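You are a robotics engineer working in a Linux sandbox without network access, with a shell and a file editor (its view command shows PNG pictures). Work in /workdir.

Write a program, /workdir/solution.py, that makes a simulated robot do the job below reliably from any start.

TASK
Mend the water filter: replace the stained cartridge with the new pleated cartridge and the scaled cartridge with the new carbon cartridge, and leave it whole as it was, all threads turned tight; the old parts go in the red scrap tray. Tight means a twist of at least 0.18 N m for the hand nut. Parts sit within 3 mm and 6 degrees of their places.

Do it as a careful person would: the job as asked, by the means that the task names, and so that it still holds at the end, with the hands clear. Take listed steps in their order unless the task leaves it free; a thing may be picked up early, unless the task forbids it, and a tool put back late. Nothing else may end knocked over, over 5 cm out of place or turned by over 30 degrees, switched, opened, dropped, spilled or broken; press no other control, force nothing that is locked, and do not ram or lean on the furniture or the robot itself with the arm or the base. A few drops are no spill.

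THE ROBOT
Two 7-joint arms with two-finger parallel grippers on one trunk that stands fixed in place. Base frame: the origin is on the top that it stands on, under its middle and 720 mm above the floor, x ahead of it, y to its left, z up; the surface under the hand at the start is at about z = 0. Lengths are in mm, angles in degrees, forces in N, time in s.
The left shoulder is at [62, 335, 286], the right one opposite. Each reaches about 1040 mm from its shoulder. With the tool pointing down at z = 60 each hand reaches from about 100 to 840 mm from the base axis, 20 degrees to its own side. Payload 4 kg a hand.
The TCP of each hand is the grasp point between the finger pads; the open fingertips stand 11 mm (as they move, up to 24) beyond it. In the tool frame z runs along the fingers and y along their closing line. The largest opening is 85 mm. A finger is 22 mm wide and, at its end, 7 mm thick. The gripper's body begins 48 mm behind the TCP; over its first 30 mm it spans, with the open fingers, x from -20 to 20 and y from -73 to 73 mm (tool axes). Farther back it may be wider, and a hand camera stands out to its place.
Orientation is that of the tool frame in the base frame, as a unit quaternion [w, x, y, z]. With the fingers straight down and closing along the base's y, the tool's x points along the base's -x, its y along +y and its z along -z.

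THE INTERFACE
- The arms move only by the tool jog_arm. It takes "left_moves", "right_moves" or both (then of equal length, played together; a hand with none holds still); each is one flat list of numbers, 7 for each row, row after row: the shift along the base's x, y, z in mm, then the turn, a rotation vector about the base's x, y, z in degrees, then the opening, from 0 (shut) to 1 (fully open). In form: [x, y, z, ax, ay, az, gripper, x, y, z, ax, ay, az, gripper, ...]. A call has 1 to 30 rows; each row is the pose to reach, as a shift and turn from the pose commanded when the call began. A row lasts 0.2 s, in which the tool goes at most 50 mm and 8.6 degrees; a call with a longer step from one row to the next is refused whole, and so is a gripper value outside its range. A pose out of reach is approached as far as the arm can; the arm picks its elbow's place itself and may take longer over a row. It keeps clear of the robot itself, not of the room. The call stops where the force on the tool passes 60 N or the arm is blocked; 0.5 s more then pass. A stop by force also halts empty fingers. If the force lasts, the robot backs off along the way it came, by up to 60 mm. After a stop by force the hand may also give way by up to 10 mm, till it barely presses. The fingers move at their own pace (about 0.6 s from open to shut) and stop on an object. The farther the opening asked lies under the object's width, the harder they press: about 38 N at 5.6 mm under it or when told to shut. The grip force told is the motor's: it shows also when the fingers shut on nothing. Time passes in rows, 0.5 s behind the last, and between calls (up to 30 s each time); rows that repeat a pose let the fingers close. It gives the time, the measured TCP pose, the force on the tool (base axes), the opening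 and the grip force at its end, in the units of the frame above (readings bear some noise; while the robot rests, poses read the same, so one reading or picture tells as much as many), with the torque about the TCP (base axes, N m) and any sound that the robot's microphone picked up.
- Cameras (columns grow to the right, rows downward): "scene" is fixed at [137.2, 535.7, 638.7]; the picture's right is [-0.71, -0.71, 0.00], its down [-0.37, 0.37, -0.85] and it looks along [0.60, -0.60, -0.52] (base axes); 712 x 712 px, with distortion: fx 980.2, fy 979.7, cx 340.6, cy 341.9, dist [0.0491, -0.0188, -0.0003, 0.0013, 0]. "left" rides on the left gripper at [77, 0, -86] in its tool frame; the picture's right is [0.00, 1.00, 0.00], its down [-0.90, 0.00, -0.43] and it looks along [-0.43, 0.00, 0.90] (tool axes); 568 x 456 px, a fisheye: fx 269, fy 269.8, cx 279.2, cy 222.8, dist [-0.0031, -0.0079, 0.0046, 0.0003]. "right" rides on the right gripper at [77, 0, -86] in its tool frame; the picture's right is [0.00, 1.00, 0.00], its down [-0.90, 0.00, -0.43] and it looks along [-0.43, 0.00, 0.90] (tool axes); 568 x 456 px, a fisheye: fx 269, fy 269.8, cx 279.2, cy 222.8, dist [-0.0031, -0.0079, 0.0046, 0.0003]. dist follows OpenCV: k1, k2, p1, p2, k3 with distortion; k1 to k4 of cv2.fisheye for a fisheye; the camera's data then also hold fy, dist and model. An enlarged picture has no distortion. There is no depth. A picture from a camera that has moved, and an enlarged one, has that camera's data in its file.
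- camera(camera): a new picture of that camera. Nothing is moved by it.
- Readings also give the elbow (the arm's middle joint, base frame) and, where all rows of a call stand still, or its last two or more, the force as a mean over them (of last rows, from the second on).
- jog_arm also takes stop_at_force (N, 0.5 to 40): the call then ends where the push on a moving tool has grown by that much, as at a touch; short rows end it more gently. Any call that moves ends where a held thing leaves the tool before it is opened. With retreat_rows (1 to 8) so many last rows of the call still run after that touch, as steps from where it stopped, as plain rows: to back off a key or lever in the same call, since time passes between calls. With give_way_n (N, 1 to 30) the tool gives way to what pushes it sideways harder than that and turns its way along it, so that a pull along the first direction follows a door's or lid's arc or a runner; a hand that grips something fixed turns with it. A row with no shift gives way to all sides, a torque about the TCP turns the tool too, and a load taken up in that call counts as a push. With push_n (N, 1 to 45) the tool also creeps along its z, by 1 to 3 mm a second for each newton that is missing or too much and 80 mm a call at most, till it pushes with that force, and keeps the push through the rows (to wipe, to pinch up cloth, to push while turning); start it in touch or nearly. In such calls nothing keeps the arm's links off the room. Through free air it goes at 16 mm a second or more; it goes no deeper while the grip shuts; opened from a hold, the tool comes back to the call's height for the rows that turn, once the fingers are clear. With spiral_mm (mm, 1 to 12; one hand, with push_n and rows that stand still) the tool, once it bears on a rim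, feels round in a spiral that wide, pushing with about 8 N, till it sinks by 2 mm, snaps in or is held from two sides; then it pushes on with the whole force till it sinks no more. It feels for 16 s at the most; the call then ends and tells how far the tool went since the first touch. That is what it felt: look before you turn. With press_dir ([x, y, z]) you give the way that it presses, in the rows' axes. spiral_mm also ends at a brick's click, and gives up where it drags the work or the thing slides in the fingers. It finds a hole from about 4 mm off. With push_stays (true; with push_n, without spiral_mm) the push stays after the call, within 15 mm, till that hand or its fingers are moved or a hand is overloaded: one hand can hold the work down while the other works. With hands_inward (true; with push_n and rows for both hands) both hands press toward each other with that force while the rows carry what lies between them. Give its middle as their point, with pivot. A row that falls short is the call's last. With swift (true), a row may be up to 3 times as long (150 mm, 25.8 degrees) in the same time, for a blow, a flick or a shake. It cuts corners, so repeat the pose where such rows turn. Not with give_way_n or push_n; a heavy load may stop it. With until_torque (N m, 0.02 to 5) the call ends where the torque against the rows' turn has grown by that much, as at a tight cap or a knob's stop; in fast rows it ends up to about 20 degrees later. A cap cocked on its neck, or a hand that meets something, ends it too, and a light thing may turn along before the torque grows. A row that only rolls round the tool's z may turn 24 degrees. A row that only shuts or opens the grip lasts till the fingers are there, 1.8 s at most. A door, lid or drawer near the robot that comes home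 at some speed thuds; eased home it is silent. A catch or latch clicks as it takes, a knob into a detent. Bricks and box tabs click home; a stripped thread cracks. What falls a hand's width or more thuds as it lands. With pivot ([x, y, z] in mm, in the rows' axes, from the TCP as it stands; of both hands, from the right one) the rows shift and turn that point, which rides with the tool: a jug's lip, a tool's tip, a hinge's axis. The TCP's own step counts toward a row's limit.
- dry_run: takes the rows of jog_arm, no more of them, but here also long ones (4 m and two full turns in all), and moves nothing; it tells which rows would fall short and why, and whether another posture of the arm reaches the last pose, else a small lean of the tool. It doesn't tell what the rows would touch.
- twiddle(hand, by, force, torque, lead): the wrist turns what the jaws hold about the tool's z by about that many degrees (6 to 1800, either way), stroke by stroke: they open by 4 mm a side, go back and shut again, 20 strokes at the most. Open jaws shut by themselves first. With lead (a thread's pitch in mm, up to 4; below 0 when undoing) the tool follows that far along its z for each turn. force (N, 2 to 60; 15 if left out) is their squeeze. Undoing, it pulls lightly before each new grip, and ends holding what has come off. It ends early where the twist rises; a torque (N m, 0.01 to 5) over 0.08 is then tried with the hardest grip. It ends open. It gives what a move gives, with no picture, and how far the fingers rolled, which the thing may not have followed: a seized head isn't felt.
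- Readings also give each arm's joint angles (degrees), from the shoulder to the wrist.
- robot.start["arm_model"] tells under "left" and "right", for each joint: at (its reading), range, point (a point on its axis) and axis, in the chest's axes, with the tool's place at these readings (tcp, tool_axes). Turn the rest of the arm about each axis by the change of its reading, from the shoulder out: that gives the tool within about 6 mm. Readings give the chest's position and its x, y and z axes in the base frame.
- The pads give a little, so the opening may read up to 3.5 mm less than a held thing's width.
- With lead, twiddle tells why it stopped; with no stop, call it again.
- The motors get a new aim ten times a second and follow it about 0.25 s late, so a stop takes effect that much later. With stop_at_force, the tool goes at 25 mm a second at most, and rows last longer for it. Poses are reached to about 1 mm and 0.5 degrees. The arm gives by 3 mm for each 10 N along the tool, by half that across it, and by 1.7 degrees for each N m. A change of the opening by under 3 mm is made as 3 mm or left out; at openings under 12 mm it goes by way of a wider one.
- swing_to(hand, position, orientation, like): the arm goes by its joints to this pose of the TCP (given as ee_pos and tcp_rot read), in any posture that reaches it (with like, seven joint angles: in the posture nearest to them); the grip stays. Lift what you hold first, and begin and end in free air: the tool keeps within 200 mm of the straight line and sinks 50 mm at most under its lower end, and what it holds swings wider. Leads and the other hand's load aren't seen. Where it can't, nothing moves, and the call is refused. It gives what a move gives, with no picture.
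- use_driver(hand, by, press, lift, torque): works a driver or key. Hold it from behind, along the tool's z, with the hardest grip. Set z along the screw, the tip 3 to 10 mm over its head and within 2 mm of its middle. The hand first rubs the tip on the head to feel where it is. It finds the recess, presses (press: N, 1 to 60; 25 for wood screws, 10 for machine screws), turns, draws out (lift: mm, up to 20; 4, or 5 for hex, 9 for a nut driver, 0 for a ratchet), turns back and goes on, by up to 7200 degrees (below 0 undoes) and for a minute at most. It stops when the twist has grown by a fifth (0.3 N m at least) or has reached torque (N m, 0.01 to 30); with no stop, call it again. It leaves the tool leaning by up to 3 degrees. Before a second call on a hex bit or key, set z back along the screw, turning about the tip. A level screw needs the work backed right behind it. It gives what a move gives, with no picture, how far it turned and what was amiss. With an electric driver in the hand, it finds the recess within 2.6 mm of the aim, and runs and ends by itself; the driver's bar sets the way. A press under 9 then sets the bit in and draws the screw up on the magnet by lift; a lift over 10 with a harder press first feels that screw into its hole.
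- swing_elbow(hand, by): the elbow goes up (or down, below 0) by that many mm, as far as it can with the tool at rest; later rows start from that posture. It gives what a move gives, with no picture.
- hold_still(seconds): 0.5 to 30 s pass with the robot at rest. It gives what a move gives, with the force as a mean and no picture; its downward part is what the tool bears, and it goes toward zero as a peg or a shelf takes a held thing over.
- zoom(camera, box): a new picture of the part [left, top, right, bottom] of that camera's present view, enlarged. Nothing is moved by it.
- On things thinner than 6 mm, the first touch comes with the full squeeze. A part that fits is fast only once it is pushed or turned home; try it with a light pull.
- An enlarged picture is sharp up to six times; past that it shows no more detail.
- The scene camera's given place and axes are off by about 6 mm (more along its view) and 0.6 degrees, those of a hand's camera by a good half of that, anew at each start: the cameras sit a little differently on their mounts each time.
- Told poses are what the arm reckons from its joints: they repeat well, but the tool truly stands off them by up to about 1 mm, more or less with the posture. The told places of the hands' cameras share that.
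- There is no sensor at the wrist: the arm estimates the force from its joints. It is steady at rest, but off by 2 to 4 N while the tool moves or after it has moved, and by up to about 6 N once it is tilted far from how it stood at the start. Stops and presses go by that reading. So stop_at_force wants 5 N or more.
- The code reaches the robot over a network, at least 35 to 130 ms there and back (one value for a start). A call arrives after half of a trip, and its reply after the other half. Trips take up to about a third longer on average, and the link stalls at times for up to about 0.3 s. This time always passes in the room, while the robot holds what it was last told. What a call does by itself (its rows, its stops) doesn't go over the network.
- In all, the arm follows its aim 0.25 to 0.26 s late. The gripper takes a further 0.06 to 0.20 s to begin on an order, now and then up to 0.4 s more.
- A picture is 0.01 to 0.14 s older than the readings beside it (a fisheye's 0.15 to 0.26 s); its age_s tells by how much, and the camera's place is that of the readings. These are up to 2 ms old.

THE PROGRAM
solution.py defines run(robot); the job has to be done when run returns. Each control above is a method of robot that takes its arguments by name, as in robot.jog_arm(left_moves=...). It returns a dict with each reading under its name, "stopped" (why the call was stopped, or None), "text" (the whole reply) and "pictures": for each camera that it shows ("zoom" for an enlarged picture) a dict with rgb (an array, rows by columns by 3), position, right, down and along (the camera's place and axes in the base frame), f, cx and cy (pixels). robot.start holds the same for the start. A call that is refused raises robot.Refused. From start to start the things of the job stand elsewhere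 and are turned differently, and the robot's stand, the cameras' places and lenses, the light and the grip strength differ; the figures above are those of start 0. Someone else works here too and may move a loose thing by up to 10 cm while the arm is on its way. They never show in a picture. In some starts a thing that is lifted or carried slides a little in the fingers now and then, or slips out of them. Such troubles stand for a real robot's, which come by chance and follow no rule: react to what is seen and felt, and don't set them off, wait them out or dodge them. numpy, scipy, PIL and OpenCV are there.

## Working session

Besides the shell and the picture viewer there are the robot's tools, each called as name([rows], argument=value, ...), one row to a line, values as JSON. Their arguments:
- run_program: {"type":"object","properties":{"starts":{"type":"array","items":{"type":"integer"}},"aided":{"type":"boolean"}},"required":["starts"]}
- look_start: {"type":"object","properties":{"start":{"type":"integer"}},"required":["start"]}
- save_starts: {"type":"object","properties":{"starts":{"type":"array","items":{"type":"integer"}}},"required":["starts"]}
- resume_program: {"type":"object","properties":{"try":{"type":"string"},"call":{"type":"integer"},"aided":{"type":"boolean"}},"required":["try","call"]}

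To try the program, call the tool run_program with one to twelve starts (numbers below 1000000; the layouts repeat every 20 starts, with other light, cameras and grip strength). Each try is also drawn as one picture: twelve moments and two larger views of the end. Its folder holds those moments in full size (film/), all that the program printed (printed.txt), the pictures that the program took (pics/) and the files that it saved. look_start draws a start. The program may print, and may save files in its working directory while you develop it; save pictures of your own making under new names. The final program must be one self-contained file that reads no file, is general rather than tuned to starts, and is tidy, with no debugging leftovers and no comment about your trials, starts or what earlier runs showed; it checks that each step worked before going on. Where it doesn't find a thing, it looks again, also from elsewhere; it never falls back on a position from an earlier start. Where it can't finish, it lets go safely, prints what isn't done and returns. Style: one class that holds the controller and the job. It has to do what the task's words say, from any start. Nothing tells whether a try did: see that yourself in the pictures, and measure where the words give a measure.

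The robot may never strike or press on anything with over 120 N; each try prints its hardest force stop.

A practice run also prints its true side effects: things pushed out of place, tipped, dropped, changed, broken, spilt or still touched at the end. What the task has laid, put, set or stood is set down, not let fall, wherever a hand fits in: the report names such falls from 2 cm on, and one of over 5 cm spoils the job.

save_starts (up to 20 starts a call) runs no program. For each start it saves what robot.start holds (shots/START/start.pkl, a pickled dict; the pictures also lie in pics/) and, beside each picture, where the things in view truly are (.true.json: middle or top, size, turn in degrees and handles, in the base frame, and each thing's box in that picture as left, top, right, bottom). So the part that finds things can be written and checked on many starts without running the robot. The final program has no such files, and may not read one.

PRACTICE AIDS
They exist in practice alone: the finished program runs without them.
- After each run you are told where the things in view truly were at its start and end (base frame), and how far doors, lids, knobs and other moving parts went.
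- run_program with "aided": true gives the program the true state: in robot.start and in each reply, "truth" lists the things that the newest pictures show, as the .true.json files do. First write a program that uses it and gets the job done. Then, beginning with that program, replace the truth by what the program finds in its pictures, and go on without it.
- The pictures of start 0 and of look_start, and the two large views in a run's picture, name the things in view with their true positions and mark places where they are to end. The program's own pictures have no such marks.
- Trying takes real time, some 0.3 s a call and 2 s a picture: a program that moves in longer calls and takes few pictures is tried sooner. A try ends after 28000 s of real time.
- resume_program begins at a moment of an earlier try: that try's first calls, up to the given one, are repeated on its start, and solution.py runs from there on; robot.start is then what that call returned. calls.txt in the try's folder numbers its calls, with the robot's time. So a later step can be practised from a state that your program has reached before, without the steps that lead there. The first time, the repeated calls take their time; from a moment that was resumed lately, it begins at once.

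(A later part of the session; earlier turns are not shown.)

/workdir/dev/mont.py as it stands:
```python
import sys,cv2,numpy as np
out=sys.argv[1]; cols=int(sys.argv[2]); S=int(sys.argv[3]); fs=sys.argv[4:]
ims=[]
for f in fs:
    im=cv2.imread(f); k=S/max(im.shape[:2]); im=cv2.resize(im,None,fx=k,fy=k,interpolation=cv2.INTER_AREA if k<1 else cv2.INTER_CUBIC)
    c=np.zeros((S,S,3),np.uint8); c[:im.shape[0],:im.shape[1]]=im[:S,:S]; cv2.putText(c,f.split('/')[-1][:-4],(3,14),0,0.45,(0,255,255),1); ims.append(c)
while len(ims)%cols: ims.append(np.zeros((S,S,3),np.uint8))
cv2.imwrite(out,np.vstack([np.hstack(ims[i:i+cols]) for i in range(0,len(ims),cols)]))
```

run_program(starts=[0,1,2,3,4,5,6,8,9,10,12,17], aided=true)

```text
start 0: the program ran to its end; ended at 19 s after 10 calls; force stops 0; side effects: none; picture: runs/015_start0/film.png
truly, at the start (base frame, mm): new pleated cartridge middle [500.0, 25.0, 32.0], turned -177.0 degrees; new carbon cartridge middle [431.0, 6.0, 32.0], turned 45.0 degrees; filter bowl middle [640.0, 15.0, 85.0], turned -180.0 degrees; sealing collar middle [640.0, 15.0, 142.0], turned 180.0 degrees; hand nut middle [640.0, 15.0, 160.0], turned -180.0 degrees; stained cartridge middle [640.0, 15.0, 62.0], turned -180.0 degrees; scaled cartridge middle [640.0, 15.0, 109.0], turned -180.0 degrees; red scrap tray top [830.0, 15.0, 12.0], turned -180.0 degrees
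truly, at the end (base frame, mm): new pleated cartridge middle [500.0, 25.0, 32.0], turned -177.0 degrees; new carbon cartridge middle [431.0, 6.0, 32.0], turned 45.0 degrees; filter bowl middle [640.0, 15.0, 85.0], turned -180.0 degrees; sealing collar middle [640.0, 15.0, 142.0], turned 180.0 degrees; hand nut middle [640.0, 15.0, 160.0], turned -180.0 degrees; stained cartridge middle [640.0, 15.0, 62.0], turned -180.0 degrees; scaled cartridge middle [640.0, 15.0, 109.0], turned -180.0 degrees; red scrap tray top [830.0, 15.0, 12.0], turned -180.0 degrees; water filter foot middle [640.0, 15.0, 90.0], turned -180.0 degrees; blue work board middle [640.0, -35.0, 4.0], turned -180.0 degrees; red scrap tray middle [830.0, 15.0, 23.0], turned -180.0 degrees
EXC 8 RuntimeError('the filter or the tray was not found')
calls 10 clock 18.2 real 19

start 1: the program ran to its end; ended at 19 s after 10 calls; force stops 0; side effects: none; picture: runs/015_start1/film.png
truly, at the start (base frame, mm): new pleated cartridge middle [502.0, -4.0, 32.0], turned -5.0 degrees; new carbon cartridge middle [402.0, -26.0, 32.0], turned -124.0 degrees; filter bowl middle [640.0, 15.0, 85.0], turned -180.0 degrees; sealing collar middle [640.0, 15.0, 142.0], turned 180.0 degrees; hand nut middle [640.0, 15.0, 160.0], turned -180.0 degrees; stained cartridge middle [640.0, 15.0, 62.0], turned -180.0 degrees; scaled cartridge middle [640.0, 15.0, 109.0], turned 180.0 degrees; red scrap tray top [830.0, 15.0, 12.0], turned -180.0 degrees
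truly, at the end (base frame, mm): new pleated cartridge middle [502.0, -4.0, 32.0], turned -5.0 degrees; new carbon cartridge middle [402.0, -26.0, 32.0], turned -124.0 degrees; filter bowl middle [640.0, 15.0, 85.0], turned -180.0 degrees; sealing collar middle [640.0, 15.0, 142.0], turned 180.0 degrees; hand nut middle [640.0, 15.0, 160.0], turned -180.0 degrees; stained cartridge middle [640.0, 15.0, 62.0], turned -180.0 degrees; scaled cartridge middle [640.0, 15.0, 109.0], turned 180.0 degrees; red scrap tray top [830.0, 15.0, 12.0], turned -180.0 degrees; water filter foot middle [640.0, 15.0, 90.0], turned -180.0 degrees; blue work board middle [640.0, -35.0, 4.0], turned -180.0 degrees; red scrap tray middle [830.0, 15.0, 23.0], turned -180.0 degrees
EXC 8 RuntimeError('the filter or the tray was not found')
calls 10 clock 18.0 real 19

start 2: the program ran to its end; ended at 19 s after 10 calls; force stops 0; side effects: none; picture: runs/015_start2/film.png
truly, at the start (base frame, mm): new pleated cartridge middle [401.0, -42.0, 32.0], turned 95.0 degrees; new carbon cartridge middle [337.0, -24.0, 32.0], turned -149.0 degrees; filter bowl middle [640.0, 15.0, 85.0], turned -180.0 degrees; sealing collar middle [640.0, 15.0, 142.0], turned 180.0 degrees; hand nut middle [640.0, 15.0, 160.0], turned -180.0 degrees; stained cartridge middle [640.0, 15.0, 62.0], turned -180.0 degrees; scaled cartridge middle [640.0, 15.0, 109.0], turned 180.0 degrees; red scrap tray top [830.0, 15.0, 12.0], turned -180.0 degrees; water filter leaflet middle [640.0, -327.0, 133.0], turned 180.0 degrees; water filter foot middle [640.0, 15.0, 90.0], turned -180.0 degrees; blue work board middle [640.0, -35.0, 4.0], turned -180.0 degrees
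truly, at the end (base frame, mm): new pleated cartridge middle [401.0, -42.0, 32.0], turned 95.0 degrees; new carbon cartridge middle [337.0, -24.0, 32.0], turned -149.0 degrees; filter bowl middle [640.0, 15.0, 85.0], turned -180.0 degrees; sealing collar middle [640.0, 15.0, 142.0], turned 180.0 degrees; hand nut middle [640.0, 15.0, 160.0], turned -180.0 degrees; stained cartridge middle [640.0, 15.0, 62.0], turned -180.0 degrees; scaled cartridge middle [640.0, 15.0, 109.0], turned 180.0 degrees; red scrap tray top [830.0, 15.0, 12.0], turned -180.0 degrees; water filter foot middle [640.0, 15.0, 90.0], turned -180.0 degrees; blue work board middle [640.0, -35.0, 4.0], turned -180.0 degrees; red scrap tray middle [830.0, 15.0, 23.0], turned -180.0 degrees
EXC 8 RuntimeError('the filter or the tray was not found')
calls 10 clock 18.1 real 19

start 3: the program ran to its end; ended at 40 s after 21 calls; force stops 0; side effects: none; picture: runs/015_start3/film.png
truly, at the start (base frame, mm): new pleated cartridge middle [356.0, -196.0, 32.0], turned 39.0 degrees; new carbon cartridge middle [280.0, -130.0, 32.0], turned 63.0 degrees; filter bowl middle [285.0, 40.0, 85.0], turned -90.0 degrees; sealing collar middle [285.0, 40.0, 142.0], turned -90.0 degrees; hand nut middle [285.0, 40.0, 160.0], turned -90.0 degrees; stained cartridge middle [285.0, 40.0, 62.0], turned -90.0 degrees; scaled cartridge middle [285.0, 40.0, 109.0], turned -90.0 degrees; red scrap tray top [285.0, 230.0, 12.0], turned -90.0 degrees; water filter leaflet middle [635.0, 56.0, 133.0], turned -90.0 degrees; red scrap tray middle [285.0, 230.0, 23.0], turned -90.0 degrees; blue work board middle [335.0, 40.0, 4.0], turned -90.0 degrees; water filter foot middle [285.0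, 40.0, 90.0], turned -90.0 degrees
truly, at the end (base frame, mm): new pleated cartridge middle [356.0, -196.0, 32.0], turned 39.0 degrees; new carbon cartridge middle [280.0, -130.0, 32.0], turned 63.0 degrees; filter bowl middle [285.0, 40.0, 85.0], turned -90.0 degrees; sealing collar middle [285.0, 40.0, 142.0], turned -90.0 degrees; hand nut middle [285.0, 40.0, 160.0], turned -90.0 degrees; stained cartridge middle [285.0, 40.0, 62.0], turned -90.0 degrees; scaled cartridge middle [285.0, 40.0, 109.0], turned -90.0 degrees; red scrap tray top [285.0, 230.0, 12.0], turned -90.0 degrees; water filter foot middle [285.0, 40.0, 90.0], turned -90.0 degrees; blue work board middle [335.0, 40.0, 4.0], turned -90.0 degrees; red scrap tray middle [285.0, 230.0, 23.0], turned -90.0 degrees; water filter leaflet middle [635.0, 56.0, 133.0], turned -90.0 degrees
lens [ 1.71 -2.3  -3.96  0.28  0.21  0.15] [283.85  40.41]
EXC 19 RuntimeError('stop')
calls 21 clock 39.8 real 37

start 4: the program ran to its end; ended at 20 s after 10 calls; force stops 0; side effects: none; picture: runs/015_start4/film.png
truly, at the start (base frame, mm): new pleated cartridge middle [354.0, -46.0, 32.0], turned 103.0 degrees; new carbon cartridge middle [420.0, 25.0, 32.0], turned 177.0 degrees; filter bowl middle [640.0, 15.0, 85.0], turned 180.0 degrees; sealing collar middle [640.0, 15.0, 142.0], turned 180.0 degrees; hand nut middle [640.0, 15.0, 160.0], turned -180.0 degrees; stained cartridge middle [640.0, 15.0, 62.0], turned -180.0 degrees; scaled cartridge middle [640.0, 15.0, 109.0], turned -180.0 degrees; red scrap tray top [830.0, 15.0, 12.0], turned -180.0 degrees
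truly, at the end (base frame, mm): new pleated cartridge middle [354.0, -46.0, 32.0], turned 103.0 degrees; new carbon cartridge middle [420.0, 25.0, 32.0], turned 177.0 degrees; filter bowl middle [640.0, 15.0, 85.0], turned 180.0 degrees; sealing collar middle [640.0, 15.0, 142.0], turned 180.0 degrees; hand nut middle [640.0, 15.0, 160.0], turned -180.0 degrees; stained cartridge middle [640.0, 15.0, 62.0], turned -180.0 degrees; scaled cartridge middle [640.0, 15.0, 109.0], turned -180.0 degrees; red scrap tray top [830.0, 15.0, 12.0], turned -180.0 degrees; water filter foot middle [640.0, 15.0, 90.0], turned -180.0 degrees; blue work board middle [640.0, -35.0, 4.0], turned -180.0 degrees; red scrap tray middle [830.0, 15.0, 23.0], turned -180.0 degrees
EXC 8 RuntimeError('the filter or the tray was not found')
calls 10 clock 18.8 real 19

start 5: the program ran to its end; ended at 39 s after 21 calls; force stops 0; side effects: none; picture: runs/015_start5/film.png
truly, at the start (base frame, mm): new pleated cartridge middle [293.0, -90.0, 32.0], turned -37.0 degrees; new carbon cartridge middle [276.0, -264.0, 32.0], turned -117.0 degrees; filter bowl middle [285.0, 40.0, 85.0], turned -90.0 degrees; sealing collar middle [285.0, 40.0, 142.0], turned -90.0 degrees; hand nut middle [285.0, 40.0, 160.0], turned -90.0 degrees; stained cartridge middle [285.0, 40.0, 62.0], turned -90.0 degrees; scaled cartridge middle [285.0, 40.0, 109.0], turned -90.0 degrees; red scrap tray top [285.0, 230.0, 12.0], turned -90.0 degrees; red scrap tray middle [285.0, 230.0, 23.0], turned -90.0 degrees; water filter foot middle [285.0, 40.0, 90.0], turned -90.0 degrees; blue work board middle [335.0, 40.0, 4.0], turned -90.0 degrees; water filter leaflet middle [635.0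, 60.0, 133.0], turned -89.0 degrees
truly, at the end (base frame, mm): new pleated cartridge middle [293.0, -90.0, 32.0], turned -37.0 degrees; new carbon cartridge middle [276.0, -264.0, 32.0], turned -117.0 degrees; filter bowl middle [285.0, 40.0, 85.0], turned -90.0 degrees; sealing collar middle [285.0, 40.0, 142.0], turned -90.0 degrees; hand nut middle [285.0, 40.0, 160.0], turned -90.0 degrees; stained cartridge middle [285.0, 40.0, 62.0], turned -90.0 degrees; scaled cartridge middle [285.0, 40.0, 109.0], turned -90.0 degrees; red scrap tray top [285.0, 230.0, 12.0], turned -90.0 degrees; water filter foot middle [285.0, 40.0, 90.0], turned -90.0 degrees; blue work board middle [335.0, 40.0, 4.0], turned -90.0 degrees; red scrap tray middle [285.0, 230.0, 23.0], turned -90.0 degrees; water filter leaflet middle [635.0, 60.0, 133.0], turned -89.0 degrees
lens [ 3.07 -0.11  0.25  0.31  0.01 -0.17] [285.38  38.91]
EXC 19 RuntimeError('stop')
calls 21 clock 38.4 real 36

start 6: the program ran to its end; ended at 17 s after 10 calls; force stops 0; side effects: none; picture: runs/015_start6/film.png
truly, at the start (base frame, mm): new pleated cartridge middle [500.0, 25.0, 32.0], turned -177.0 degrees; new carbon cartridge middle [403.0, -20.0, 32.0], turned 164.0 degrees; filter bowl middle [640.0, 15.0, 85.0], turned -180.0 degrees; sealing collar middle [640.0, 15.0, 142.0], turned 180.0 degrees; hand nut middle [640.0, 15.0, 160.0], turned -180.0 degrees; stained cartridge middle [640.0, 15.0, 62.0], turned -180.0 degrees; scaled cartridge middle [640.0, 15.0, 109.0], turned -180.0 degrees; red scrap tray top [830.0, 15.0, 12.0], turned -180.0 degrees; water filter foot middle [640.0, 15.0, 90.0], turned -180.0 degrees
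truly, at the end (base frame, mm): new pleated cartridge middle [500.0, 25.0, 32.0], turned -177.0 degrees; new carbon cartridge middle [403.0, -20.0, 32.0], turned 164.0 degrees; filter bowl middle [640.0, 15.0, 85.0], turned -180.0 degrees; sealing collar middle [640.0, 15.0, 142.0], turned 180.0 degrees; hand nut middle [640.0, 15.0, 160.0], turned -180.0 degrees; stained cartridge middle [640.0, 15.0, 62.0], turned -180.0 degrees; scaled cartridge middle [640.0, 15.0, 109.0], turned -180.0 degrees; red scrap tray top [830.0, 15.0, 12.0], turned -180.0 degrees; water filter foot middle [640.0, 15.0, 90.0], turned -180.0 degrees; blue work board middle [640.0, -35.0, 4.0], turned -180.0 degrees; red scrap tray middle [830.0, 15.0, 23.0], turned -180.0 degrees
EXC 8 RuntimeError('the filter or the tray was not found')
calls 10 clock 16.3 real 18

start 8: the program ran to its end; ended at 19 s after 10 calls; force stops 0; side effects: none; picture: runs/015_start8/film.png
truly, at the start (base frame, mm): new pleated cartridge middle [499.0, 9.0, 32.0], turned 162.0 degrees; new carbon cartridge middle [419.0, -33.0, 32.0], turned 22.0 degrees; filter bowl middle [640.0, 15.0, 85.0], turned -180.0 degrees; sealing collar middle [640.0, 15.0, 142.0], turned 180.0 degrees; hand nut middle [640.0, 15.0, 160.0], turned -180.0 degrees; stained cartridge middle [640.0, 15.0, 62.0], turned -180.0 degrees; scaled cartridge middle [640.0, 15.0, 109.0], turned 180.0 degrees; red scrap tray top [830.0, 15.0, 12.0], turned -180.0 degrees; water filter leaflet middle [640.0, -327.0, 133.0], turned 180.0 degrees; blue work board middle [640.0, -35.0, 4.0], turned -180.0 degrees; water filter foot middle [640.0, 15.0, 90.0], turned -180.0 degrees
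truly, at the end (base frame, mm): new pleated cartridge middle [499.0, 9.0, 32.0], turned 162.0 degrees; new carbon cartridge middle [419.0, -33.0, 32.0], turned 22.0 degrees; filter bowl middle [640.0, 15.0, 85.0], turned -180.0 degrees; sealing collar middle [640.0, 15.0, 142.0], turned 180.0 degrees; hand nut middle [640.0, 15.0, 160.0], turned -180.0 degrees; stained cartridge middle [640.0, 15.0, 62.0], turned -180.0 degrees; scaled cartridge middle [640.0, 15.0, 109.0], turned 180.0 degrees; red scrap tray top [830.0, 15.0, 12.0], turned -180.0 degrees; water filter foot middle [640.0, 15.0, 90.0], turned -180.0 degrees; blue work board middle [640.0, -35.0, 4.0], turned -180.0 degrees; red scrap tray middle [830.0, 15.0, 23.0], turned -180.0 degrees
EXC 8 RuntimeError('the filter or the tray was not found')
calls 10 clock 18.0 real 19

start 9: the program ran to its end; ended at 40 s after 21 calls; force stops 0; side effects: none; picture: runs/015_start9/film.png
truly, at the start (base frame, mm): new pleated cartridge middle [309.0, -113.0, 32.0], turned -47.0 degrees; new carbon cartridge middle [298.0, -216.0, 32.0], turned 161.0 degrees; filter bowl middle [285.0, 40.0, 85.0], turned -90.0 degrees; sealing collar middle [285.0, 40.0, 142.0], turned -90.0 degrees; hand nut middle [285.0, 40.0, 160.0], turned -90.0 degrees; stained cartridge middle [285.0, 40.0, 62.0], turned -90.0 degrees; scaled cartridge middle [285.0, 40.0, 109.0], turned -90.0 degrees; red scrap tray top [285.0, 230.0, 12.0], turned -90.0 degrees; red scrap tray middle [285.0, 230.0, 23.0], turned -90.0 degrees; water filter leaflet middle [627.0, 40.0, 133.0], turned -90.0 degrees; water filter foot middle [285.0, 40.0, 90.0], turned -90.0 degrees; blue work board middle [335.0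, 40.0, 4.0], turned -90.0 degrees
truly, at the end (base frame, mm): new pleated cartridge middle [309.0, -113.0, 32.0], turned -47.0 degrees; new carbon cartridge middle [298.0, -216.0, 32.0], turned 161.0 degrees; filter bowl middle [285.0, 40.0, 85.0], turned -90.0 degrees; sealing collar middle [285.0, 40.0, 142.0], turned -90.0 degrees; hand nut middle [285.0, 40.0, 160.0], turned -90.0 degrees; stained cartridge middle [285.0, 40.0, 62.0], turned -90.0 degrees; scaled cartridge middle [285.0, 40.0, 109.0], turned -90.0 degrees; red scrap tray top [285.0, 230.0, 12.0], turned -90.0 degrees; water filter foot middle [285.0, 40.0, 90.0], turned -90.0 degrees; blue work board middle [335.0, 40.0, 4.0], turned -90.0 degrees; red scrap tray middle [285.0, 230.0, 23.0], turned -90.0 degrees; water filter leaflet middle [627.0, 40.0, 133.0], turned -90.0 degrees
lens [-3.3   0.94 -1.8  -0.44  0.09 -0.89] [285.15  40.13]
EXC 19 RuntimeError('stop')
calls 21 clock 39.9 real 38

start 10: the program ran to its end; ended at 40 s after 21 calls; force stops 0; side effects: none; picture: runs/015_start10/film.png
truly, at the start (base frame, mm): new pleated cartridge middle [271.0, -235.0, 32.0], turned 83.0 degrees; new carbon cartridge middle [354.0, -183.0, 32.0], turned 105.0 degrees; filter bowl middle [285.0, 40.0, 85.0], turned -90.0 degrees; sealing collar middle [285.0, 40.0, 142.0], turned -90.0 degrees; hand nut middle [285.0, 40.0, 160.0], turned -90.0 degrees; stained cartridge middle [285.0, 40.0, 62.0], turned -90.0 degrees; scaled cartridge middle [285.0, 40.0, 109.0], turned -90.0 degrees; red scrap tray top [285.0, 230.0, 12.0], turned -90.0 degrees; water filter foot middle [285.0, 40.0, 90.0], turned -90.0 degrees; red scrap tray middle [285.0, 230.0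, 23.0], turned -90.0 degrees; blue work board middle [335.0, 40.0, 4.0], turned -90.0 degrees; water filter leaflet middle [627.0, 40.0, 133.0], turned -90.0 degrees
truly, at the end (base frame, mm): new pleated cartridge middle [271.0, -235.0, 32.0], turned 83.0 degrees; new carbon cartridge middle [354.0, -183.0, 32.0], turned 105.0 degrees; filter bowl middle [285.0, 40.0, 85.0], turned -90.0 degrees; sealing collar middle [285.0, 40.0, 142.0], turned -90.0 degrees; hand nut middle [285.0, 40.0, 160.0], turned -90.0 degrees; stained cartridge middle [285.0, 40.0, 62.0], turned -90.0 degrees; scaled cartridge middle [285.0, 40.0, 109.0], turned -90.0 degrees; red scrap tray top [285.0, 230.0, 12.0], turned -90.0 degrees; water filter foot middle [285.0, 40.0, 90.0], turned -90.0 degrees; blue work board middle [335.0, 40.0, 4.0], turned -90.0 degrees; red scrap tray middle [285.0, 230.0, 23.0], turned -90.0 degrees; water filter leaflet middle [627.0, 40.0, 133.0], turned -90.0 degrees
lens [ 2.62  1.72 -7.11  0.22 -0.32  0.12] [284.23  40.7 ]
EXC 19 RuntimeError('stop')
calls 21 clock 39.6 real 38

start 12: the program ran to its end; ended at 4 s after 3 calls; force stops 0; side effects: none; picture: runs/015_start12/film.png
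truly, at the start (base frame, mm): new pleated cartridge middle [324.0, -47.0, 32.0], turned -64.0 degrees; new carbon cartridge middle [418.0, -4.0, 32.0], turned -147.0 degrees; filter bowl middle [540.0, 15.0, 85.0], turned -180.0 degrees; sealing collar middle [540.0, 15.0, 142.0], turned 180.0 degrees; hand nut middle [540.0, 15.0, 160.0], turned -180.0 degrees; stained cartridge middle [540.0, 15.0, 62.0], turned -180.0 degrees; scaled cartridge middle [540.0, 15.0, 109.0], turned 180.0 degrees; red scrap tray top [730.0, 15.0, 12.0], turned -180.0 degrees; water filter leaflet middle [547.0, -333.0, 133.0], turned 179.0 degrees
truly, at the end (base frame, mm): new pleated cartridge middle [324.0, -47.0, 32.0], turned -64.0 degrees; new carbon cartridge middle [418.0, -4.0, 32.0], turned -147.0 degrees; filter bowl middle [540.0, 15.0, 85.0], turned -180.0 degrees; sealing collar middle [540.0, 15.0, 142.0], turned 180.0 degrees; hand nut middle [540.0, 15.0, 160.0], turned -180.0 degrees; stained cartridge middle [540.0, 15.0, 62.0], turned -180.0 degrees; scaled cartridge middle [540.0, 15.0, 109.0], turned 180.0 degrees; red scrap tray top [730.0, 15.0, 12.0], turned -180.0 degrees
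EXC 1 LookupError('stopped in row 13 (right hand): the arm was blocked; the commanded pose is now the measured one')
calls 3 clock 4.0 real 4

start 17: the program ran to its end; ended at 39 s after 21 calls; force stops 0; side effects: none; picture: runs/015_start17/film.png
truly, at the start (base frame, mm): new pleated cartridge middle [282.0, -253.0, 32.0], turned 152.0 degrees; new carbon cartridge middle [275.0, -96.0, 32.0], turned -121.0 degrees; filter bowl middle [285.0, 40.0, 85.0], turned -90.0 degrees; sealing collar middle [285.0, 40.0, 142.0], turned -90.0 degrees; hand nut middle [285.0, 40.0, 160.0], turned -90.0 degrees; stained cartridge middle [285.0, 40.0, 62.0], turned -90.0 degrees; scaled cartridge middle [285.0, 40.0, 109.0], turned -90.0 degrees; red scrap tray top [285.0, 230.0, 12.0], turned -90.0 degrees; water filter leaflet middle [636.0, 158.0, 133.0], turned -89.0 degrees; red scrap tray middle [285.0, 230.0, 23.0], turned -90.0 degrees; water filter foot middle [285.0, 40.0, 90.0], turned -90.0 degrees; blue work board middle [335.0, 40.0, 4.0], turned -90.0 degrees
truly, at the end (base frame, mm): new pleated cartridge middle [282.0, -253.0, 32.0], turned 152.0 degrees; new carbon cartridge middle [275.0, -96.0, 32.0], turned -121.0 degrees; filter bowl middle [285.0, 40.0, 85.0], turned -90.0 degrees; sealing collar middle [285.0, 40.0, 142.0], turned -90.0 degrees; hand nut middle [285.0, 40.0, 160.0], turned -90.0 degrees; stained cartridge middle [285.0, 40.0, 62.0], turned -90.0 degrees; scaled cartridge middle [285.0, 40.0, 109.0], turned -90.0 degrees; red scrap tray top [285.0, 230.0, 12.0], turned -90.0 degrees; water filter foot middle [285.0, 40.0, 90.0], turned -90.0 degrees; blue work board middle [335.0, 40.0, 4.0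], turned -90.0 degrees; red scrap tray middle [285.0, 230.0, 23.0], turned -90.0 degrees; water filter leaflet middle [636.0, 158.0, 133.0], turned -89.0 degrees
lens [ 0.27  0.82  1.72 -0.32  0.1  -0.24] [284.43  40.62]
EXC 19 RuntimeError('stop')
calls 21 clock 38.4 real 38
```

```bash
cd /workdir; ls runs/015_start12 runs/015_start12/film; cat runs/015_start12/log.txt | cut -c1-400 | head -3; cut -c1-260 runs/015_start3/log.txt; python3 dev/mont.py tmp/m1.png 3 568 runs/015_start0/pics/00[468]_left.png runs/015_start12/pics/00[23]*.png runs/015_start12/pics/000_scene.png
```

```text
runs/015_start12:
calls.txt
film
film.png
log.pkl
log.txt
pics
printed.txt
solution.py

runs/015_start12/film:
00_0s.png
01_0s.png
02_0s.png
03_4s.png
04_4s.png
05_4s.png
06_4s.png
07_4s.png
08_4s.png
09_4s.png
10_4s.png
11_4s.png
1    jog_arm  t4/3 [350.9 136.1 405.2] h-180 t-0.0 F [-0.7, -0.4, -0.3] Mz 0.06 op 85.3 J [ 13   6 -23  81   2  93 144] stopped in row 13 (right hand): the arm was blocked; the commanded pose is now the measured one the right upper arm leant on something, up to 57 N | hardest press of base, trunk or arm so far: 51 N | stops so far: 1 
1 Traceback (most recent call last):
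  File "solution.py", line 787, in run
1    jog_arm  t3/3 [480.6 252.1 332.4] h-180 t0.1 F [-0.2, 0.2, -0.2] Mz 0.03 op 85.2 J [-25  24 -56  80  20  86 151]   
2    swing_to  t12/8 [299.8 130.1 289.9] h-40 t0.1 F [2.2, 0.6, -0.2] Mz 0.04 op 85.2 J [ 28   2 -12 106   0  72   0]   
3    jog_arm  t13/10 [300.1 130.2 380.3] h-40 t0.1 F [0.4, 0.7, -0.6] Mz -0.14 op 85.2 J [ 28   0 -12  92   0  88   0]   
5    jog_arm  t16/13 [ 329.8 -110.5  359.4] h-59 t-0.3 F [0.5, -1.0, -1.9] Mz -0.05 op 85.2 J [ 49  31 -20  56  10  95  -7]   
7    jog_arm  t19/15 [540.   40.8 350. ] h-31 t0.1 F [0.4, 1.8, -0.9] Mz -0.08 op 85.2 J [ 26  37 -11  46   7  98  -3]   
8 STOCK board [-0.22  0.22  4.53] [ 157. -300.  514. -300.  514.  393.  157.  393.] rod [287.5  42.5] tray namespace(xy=array([282. , 236.5]), angle=90.0, distance=np.float64(170.39366185395514)) [(array([ 355.5, -189.5]), 'T[356.0, -196.0] z[8.0, 55.0] tilt0 
9    jog_arm  t23/20 [244.2  97.1 260.2] h-51 t0.2 F [1.0, 1.0, -1.7] Mz 0.01 op 85.2 J [ 30   2 -22 112   1  66  -1]   
10 MEASURE [56. 27.] guess [287.5  42.5] xy [283.06  46.66] r 54.89 sup 0.98 sc 0.90
10 MEASURE [  4.  170.8] guess [283.1  46.7] xy [283.31  45.73] r 4.03 sup 0.81 sc 0.69
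10 ROD [283.31  45.73] T[285.0, 40.0] z[8.0, 172.0] tilt0 yaw-90.0
11    jog_arm  t27/23 [345.4  78.7 215. ] h-152 t-0.2 F [-0.3, 1.0, -1.8] Mz 0.04 op 85.2 J [ 17  18 -31 104  11  61  99]   
12 MEASURE [56. 27.] guess [283.3  45.7] xy [289.58  40.24] r 54.88 sup 0.98 sc 0.88
12 MEASURE [  4.  170.8] guess [289.6  40.2] xy [288.77  40.48] r 4.07 sup 0.86 sc 0.71
12 ROD [288.77  40.48] T[285.0, 40.0] z[8.0, 172.0] tilt0 yaw-90.0
13    jog_arm  t32/28 [266.6  10.1 215. ] h0 t-0.1 F [1.6, 2.7, -1.0] Mz -0.08 op 85.2 J [ 52  16  -6 105   2  60 -59]   
14    jog_arm  t34/30 [242.4 -11.7 215.1] h48 t0.3 F [1.5, 0.1, -1.2] Mz -0.12 op 85.2 J [  63   16    1  104    0   60 -110]   
15 MEASURE [56. 27.] guess [288.8  40.5] xy [278.46  38.85] r 54.89 sup 0.99 sc 0.90
15 MEASURE [  4.  170.8] guess [278.5  38.8] xy [279.36  38.76] r 4.09 sup 0.89 sc 0.74
15 ROD [279.36  38.76] T[285.0, 40.0] z[8.0, 172.0] tilt0 yaw-90.0
16    jog_arm  t38/33 [237.2  94.6 214.7] h-53 t-0.3 F [0.2, 0.1, -0.1] Mz -0.05 op 85.2 J [ 43   5 -11 118   1  57  -1]   
17 MEASURE [56. 27.] guess [279.4  38.8] xy [282.6   46.15] r 54.72 sup 0.99 sc 0.90
17 MEASURE [  4.  170.8] guess [282.6  46.2] xy [282.74  44.82] r 4.04 sup 0.82 sc 0.72
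17 ROD [282.74  44.82] T[285.0, 40.0] z[8.0, 172.0] tilt0 yaw-90.0
18    jog_arm  t40/35 [282.8  44.4 215.1] h-52 t0.1 F [0.5, 1.0, -0.4] Mz -0.03 op 85.2 J [ 46  13  -7 108   2  59  -2]   
19 MEASURE [56. 27.] guess [282.7  44.8] xy [284.3   44.46] r 55.08 sup 0.92 sc 0.63
19 MEASURE [  4.  170.8] guess [284.3  44.5] xy [283.61  44.34] r 3.81 sup 0.57 sc 0.58
19 ROD [283.61  44.34] T[285.0, 40.0] z[8.0, 172.0] tilt0 yaw-90.0
19 LENS [ 1.71 -2.3  -3.96  0.28  0.21  0.15] [283.85  40.41]
19 Traceback (most recent call last):
  File "solution.py", line 787, in run
    try: job.run()
         ~~~~~~~^^
  File "solution.py", line 731, in run
    self.calibrate()
    ~~~~~~~~~~~~~~^^
  File "solution.py", line 781, in calibrate
    if STOP == 'calibrate': raise RuntimeError('stop')
                            ^^^^^^^^^^^^^^^^^^^^^^^^^^
RuntimeError: stop

21 {'new pleated cartridge': {'name': 'new pleated cartridge', 'centre': [356.0, -196.0, 32.0], 'size': [42.0, 42.0, 47.0], 'yaw': 39.0, 'tilt': 0, 'foot_top_z': [8.0, 55.0], 'n': 21}, 'new carbon cartridge': {'name': 'new carbon cartridge', 'centre': [280.0, [ WARN:0@0.007] global loadsave.cpp:275 findDecoder imread_('runs/015_start0/pics/00[468]_left.png'): can't open/read file: check file path/integrity
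Traceback (most recent call last):
  File "/workdir/dev/mont.py", line 5, in <module>
    im=cv2.imread(f); k=S/max(im.shape[:2]); im=cv2.resize(im,None,fx=k,fy=k,interpolation=cv2.INTER_AREA if k<1 else cv2.INTER_CUBIC)
                              ^^^^^^^^
AttributeError: 'NoneType' object has no attribute 'shape'
```

View /workdir/tmp/m1.png

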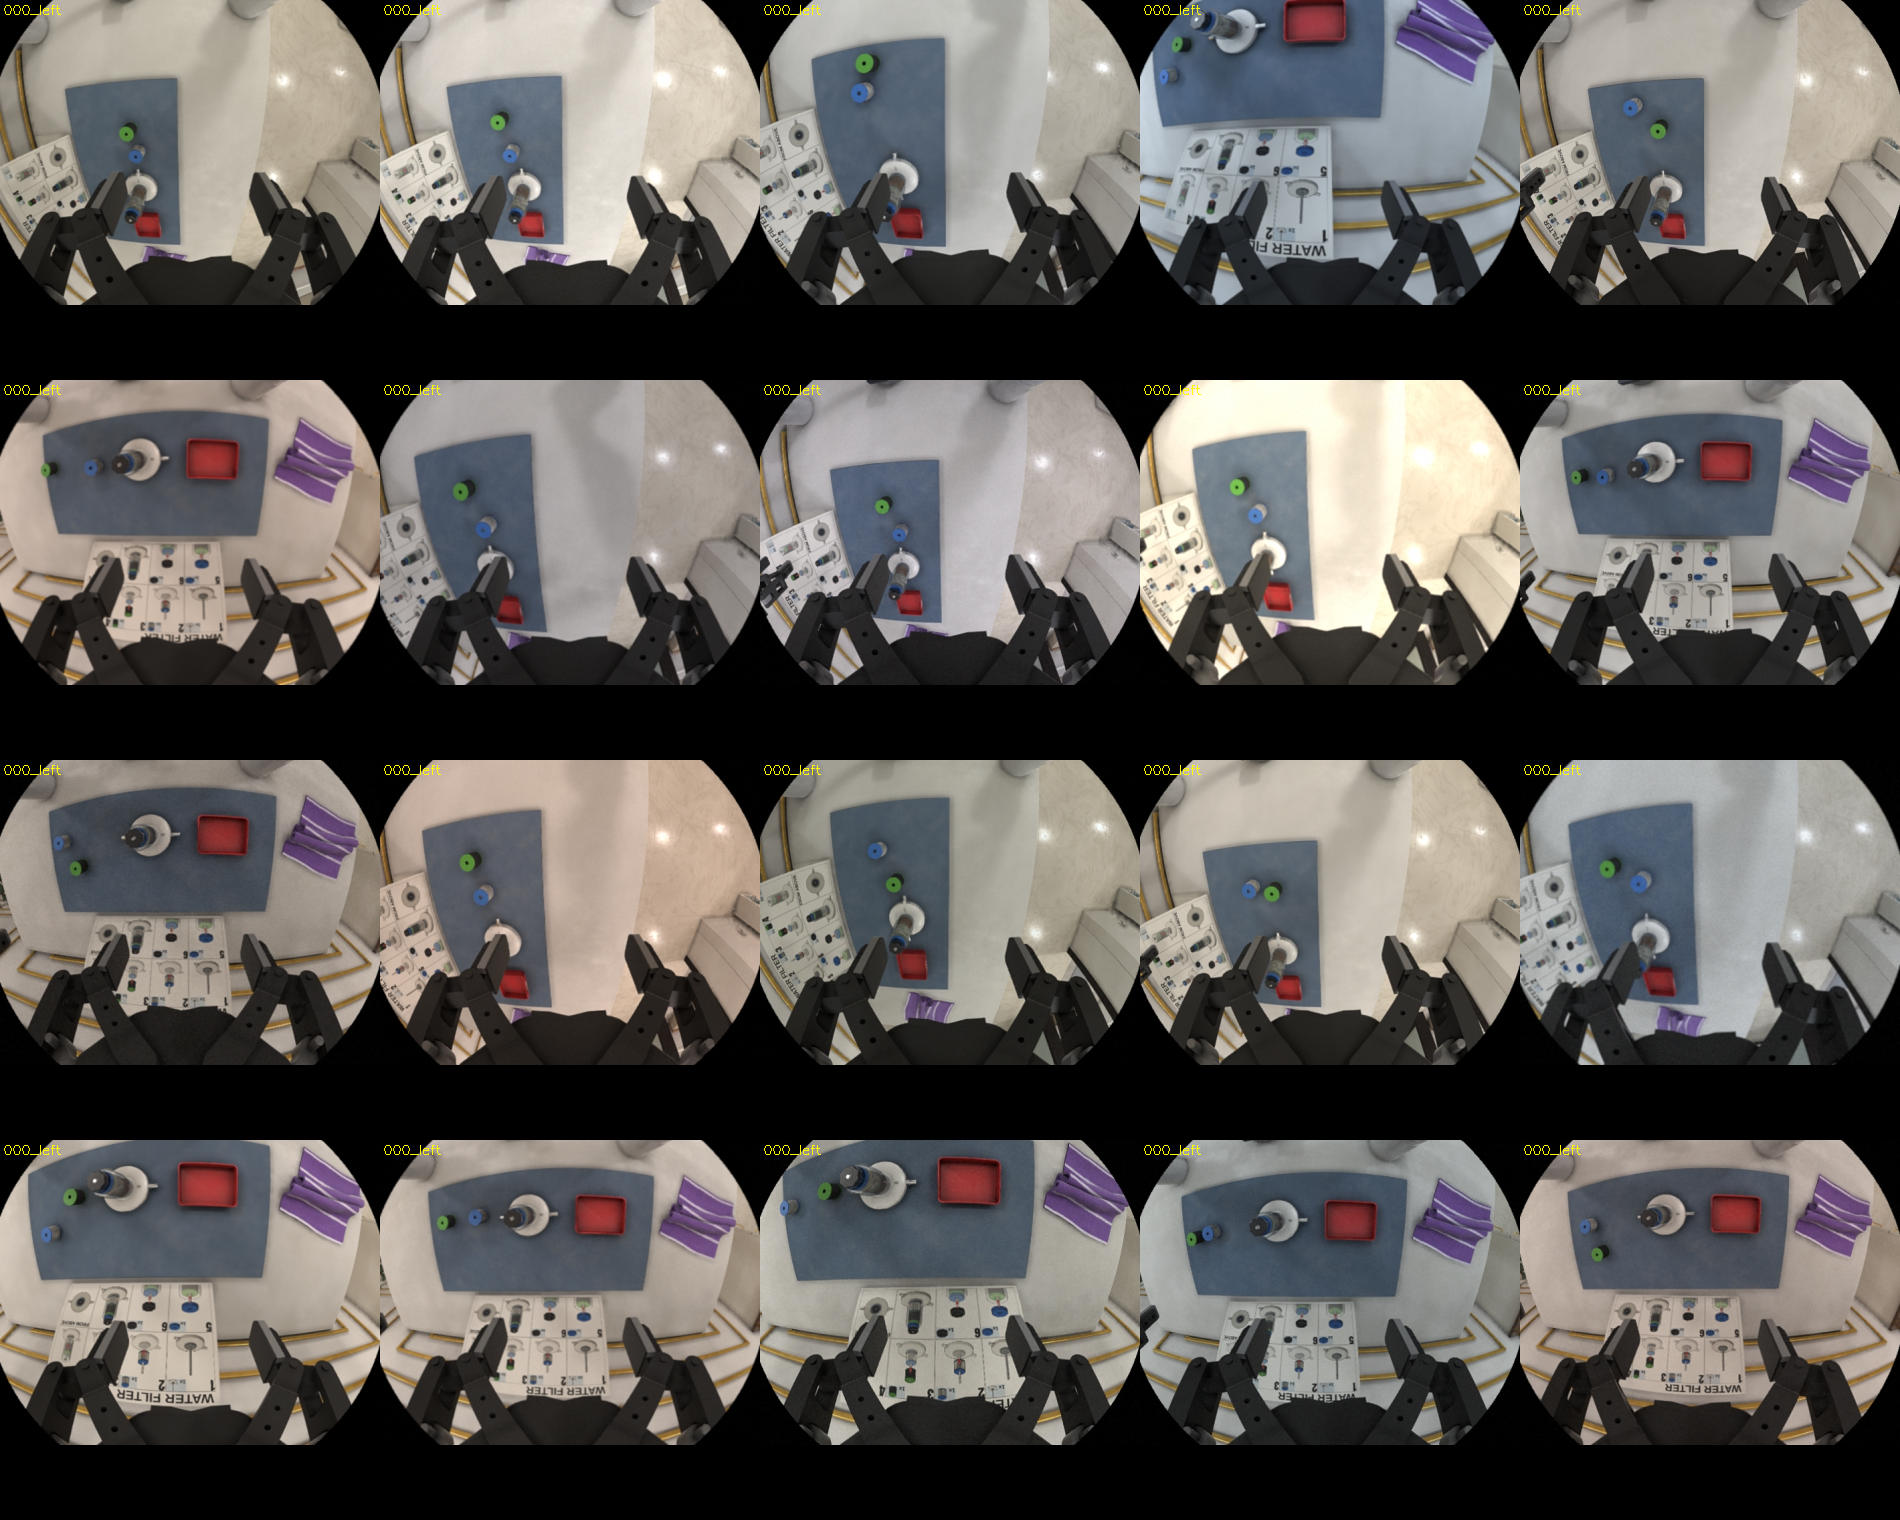

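View /workdir/runs/015_start12/film.png

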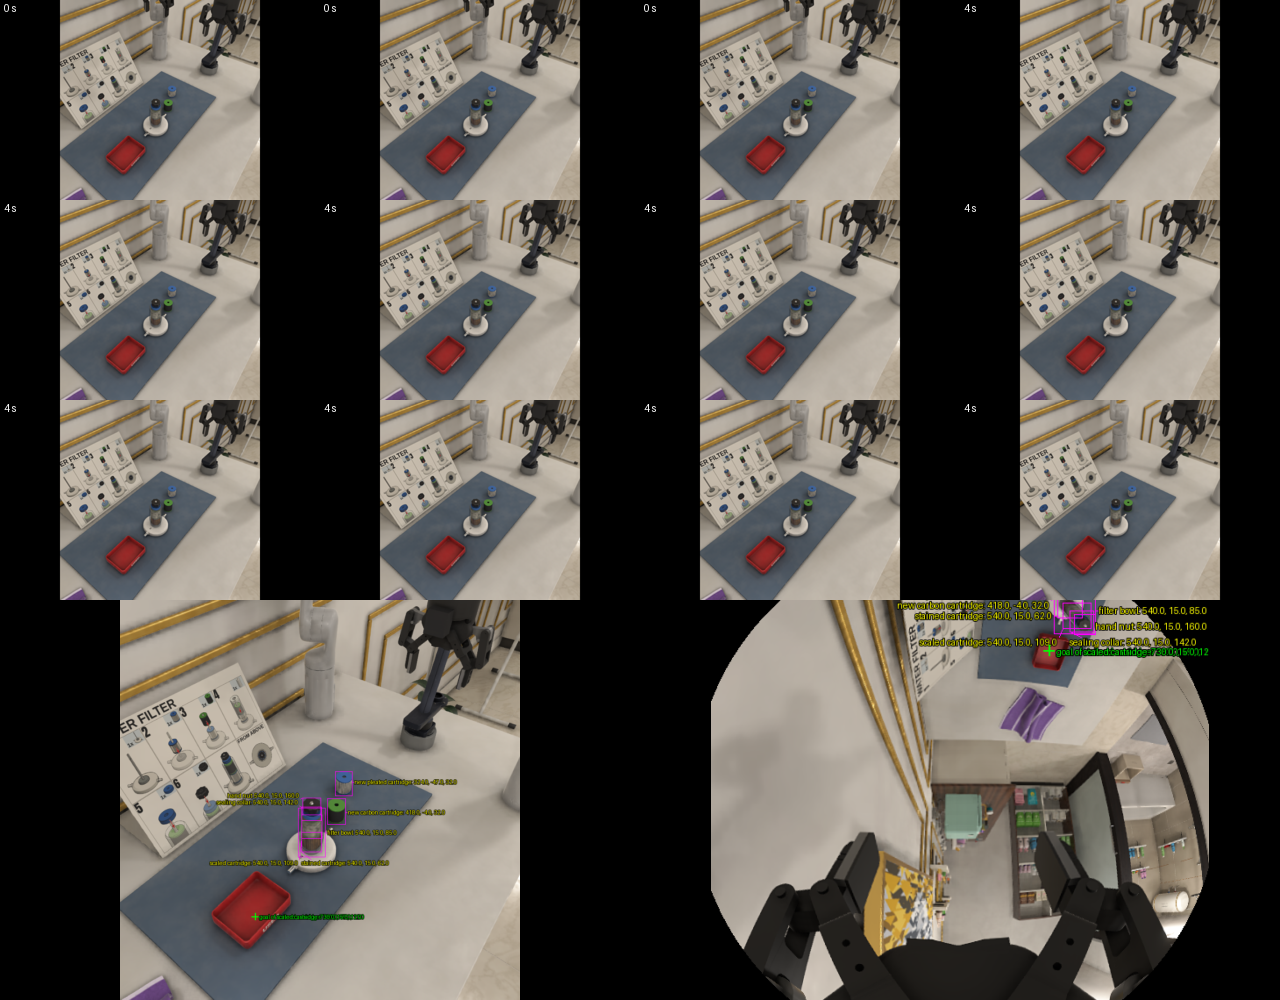

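```bash
cd /workdir; ls runs/015_start0/pics | grep png | tr '\n' ' '; python3 dev/mont.py tmp/m3.png 3 500 $(ls runs/015_start0/pics/*_left.png | sed -n 2,4p) $(ls runs/015_start3/pics/*_left.png | sed -n 2,4p); for s in 3 5 9 10 17; do grep -h "MEASURE\|LENS" runs/015_start$s/log.txt | awk '{printf "%s ", $0; if (NR%2==0) print ""}' | sed 's/guess \[[^]]*\]//g; s/MEASURE//g' | cut -c1-170; echo; done
```

```text
000_left.png 000_right.png 000_scene.png 005_left.png 007_left.png 010_left.png 011_left.png 012_scene.png 10  [56. 27.]  xy [283.06  46.66] r 54.89 sup 0.98 sc 0.90 10  [  4.  170.8]  xy [283.31  45.73] r 4.03 sup 0.81 sc 0.69 
12  [56. 27.]  xy [289.58  40.24] r 54.88 sup 0.98 sc 0.88 12  [  4.  170.8]  xy [288.77  40.48] r 4.07 sup 0.86 sc 0.71 
15  [56. 27.]  xy [278.46  38.85] r 54.89 sup 0.99 sc 0.90 15  [  4.  170.8]  xy [279.36  38.76] r 4.09 sup 0.89 sc 0.74 
17  [56. 27.]  xy [282.6   46.15] r 54.72 sup 0.99 sc 0.90 17  [  4.  170.8]  xy [282.74  44.82] r 4.04 sup 0.82 sc 0.72 
19  [56. 27.]  xy [284.3   44.46] r 55.08 sup 0.92 sc 0.63 19  [  4.  170.8]  xy [283.61  44.34] r 3.81 sup 0.57 sc 0.58 
19 LENS [ 1.71 -2.3  -3.96  0.28  0.21  0.15] [283.85  40.41] 

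10  [56. 27.]  xy [286.41  42.02] r 55.44 sup 0.98 sc 0.93 10  [  4.  170.8]  xy [287.36  41.71] r 4.09 sup 0.83 sc 0.67 
12  [56. 27.]  xy [287.95  37.17] r 55.26 sup 0.99 sc 0.92 12  [  4.  170.8]  xy [287.22  36.63] r 4.11 sup 0.80 sc 0.68 
15  [56. 27.]  xy [282.42  39.28] r 55.41 sup 0.98 sc 0.93 15  [  4.  170.8]  xy [282.73  40.22] r 4.13 sup 0.81 sc 0.64 
17  [56. 27.]  xy [286.7   41.88] r 55.26 sup 0.99 sc 0.93 17  [  4.  170.8]  xy [287.26  41.39] r 4.09 sup 0.82 sc 0.67 
19  [56. 27.]  xy [287.91  40.71] r 55.53 sup 0.82 sc 0.65 19  [  4.  170.8]  xy [287.15  41.79] r 3.80 sup 0.63 sc 0.53 
19 LENS [ 3.07 -0.11  0.25  0.31  0.01 -0.17] [285.38  38.91] 

10  [56. 27.]  xy [282.9   34.93] r 54.70 sup 0.98 sc 0.88 10  [  4.  170.8]  xy [283.09  36.48] r 4.03 sup 0.80 sc 0.65 
12  [56. 27.]  xy [281.14  42.75] r 54.51 sup 0.98 sc 0.85 12  [  4.  170.8]  xy [282.37  42.97] r 4.04 sup 0.86 sc 0.72 
15  [56. 27.]  xy [289.97  38.5 ] r 54.51 sup 0.99 sc 0.86 15  [  4.  170.8]  xy [288.83  38.46] r 3.96 sup 0.87 sc 0.76 
17  [56. 27.]  xy [282.74  35.48] r 54.51 sup 0.98 sc 0.87 17  [  4.  170.8]  xy [282.7   36.87] r 4.03 sup 0.88 sc 0.74 
19  [56. 27.]  xy [285.06  34.29] r 54.71 sup 0.82 sc 0.62 19  [  4.  170.8]  xy [284.57  36.31] r 3.86 sup 0.60 sc 0.50 
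19 LENS [-3.3   0.94 -1.8  -0.44  0.09 -0.89] [285.15  40.13] 

10  [56. 27.]  xy [283.25  43.82] r 54.15 sup 0.98 sc 0.79 10  [  4.  170.8]  xy [284.45  43.54] r 3.97 sup 0.83 sc 0.65 
12  [56. 27.]  xy [286.73  40.82] r 53.96 sup 0.98 sc 0.72 12  [  4.  170.8]  xy [286.65  39.84] r 3.90 sup 0.88 sc 0.66 
15  [56. 27.]  xy [281.72  39.98] r 53.95 sup 0.99 sc 0.75 15  [  4.  170.8]  xy [281.85  40.69] r 3.91 sup 0.90 sc 0.65 
17  [56. 27.]  xy [283.75  43.29] r 53.77 sup 1.00 sc 0.73 17  [  4.  170.8]  xy [284.62  43.03] r 3.85 sup 0.82 sc 0.66 
19  [56. 27.]  xy [285.46  40.79] r 54.03 sup 0.80 sc 0.55 19  [  4.  170.8]  xy [286.5   40.39] r 3.81 sup 0.63 sc 0.51 
19 LENS [ 2.62  1.72 -7.11  0.22 -0.32  0.12] [284.23  40.7 ] 

10  [56. 27.]  xy [286.56  38.06] r 55.44 sup 0.98 sc 0.93 10  [  4.  170.8]  xy [286.34  38.84] r 4.07 sup 0.80 sc 0.51 
12  [56. 27.]  xy [281.7   39.27] r 55.38 sup 0.98 sc 0.93 12  [  4.  170.8]  xy [282.5   39.36] r 4.10 sup 0.82 sc 0.48 
15  [56. 27.]  xy [286.45  42.93] r 55.41 sup 0.99 sc 0.93 15  [  4.  170.8]  xy [285.74  42.31] r 4.17 sup 0.80 sc 0.49 
17  [56. 27.]  xy [287.03  39.11] r 55.25 sup 0.99 sc 0.94 17  [  4.  170.8]  xy [285.91  39.07] r 4.13 sup 0.83 sc 0.49 
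19  [56. 27.]  xy [287.45  37.67] r 55.42 sup 0.85 sc 0.64 19  [  4.  170.8]  xy [286.   39.6] r 3.92 sup 0.55 sc 0.41 
19 LENS [ 0.27  0.82  1.72 -0.32  0.1  -0.24] [284.43  40.62] 
```

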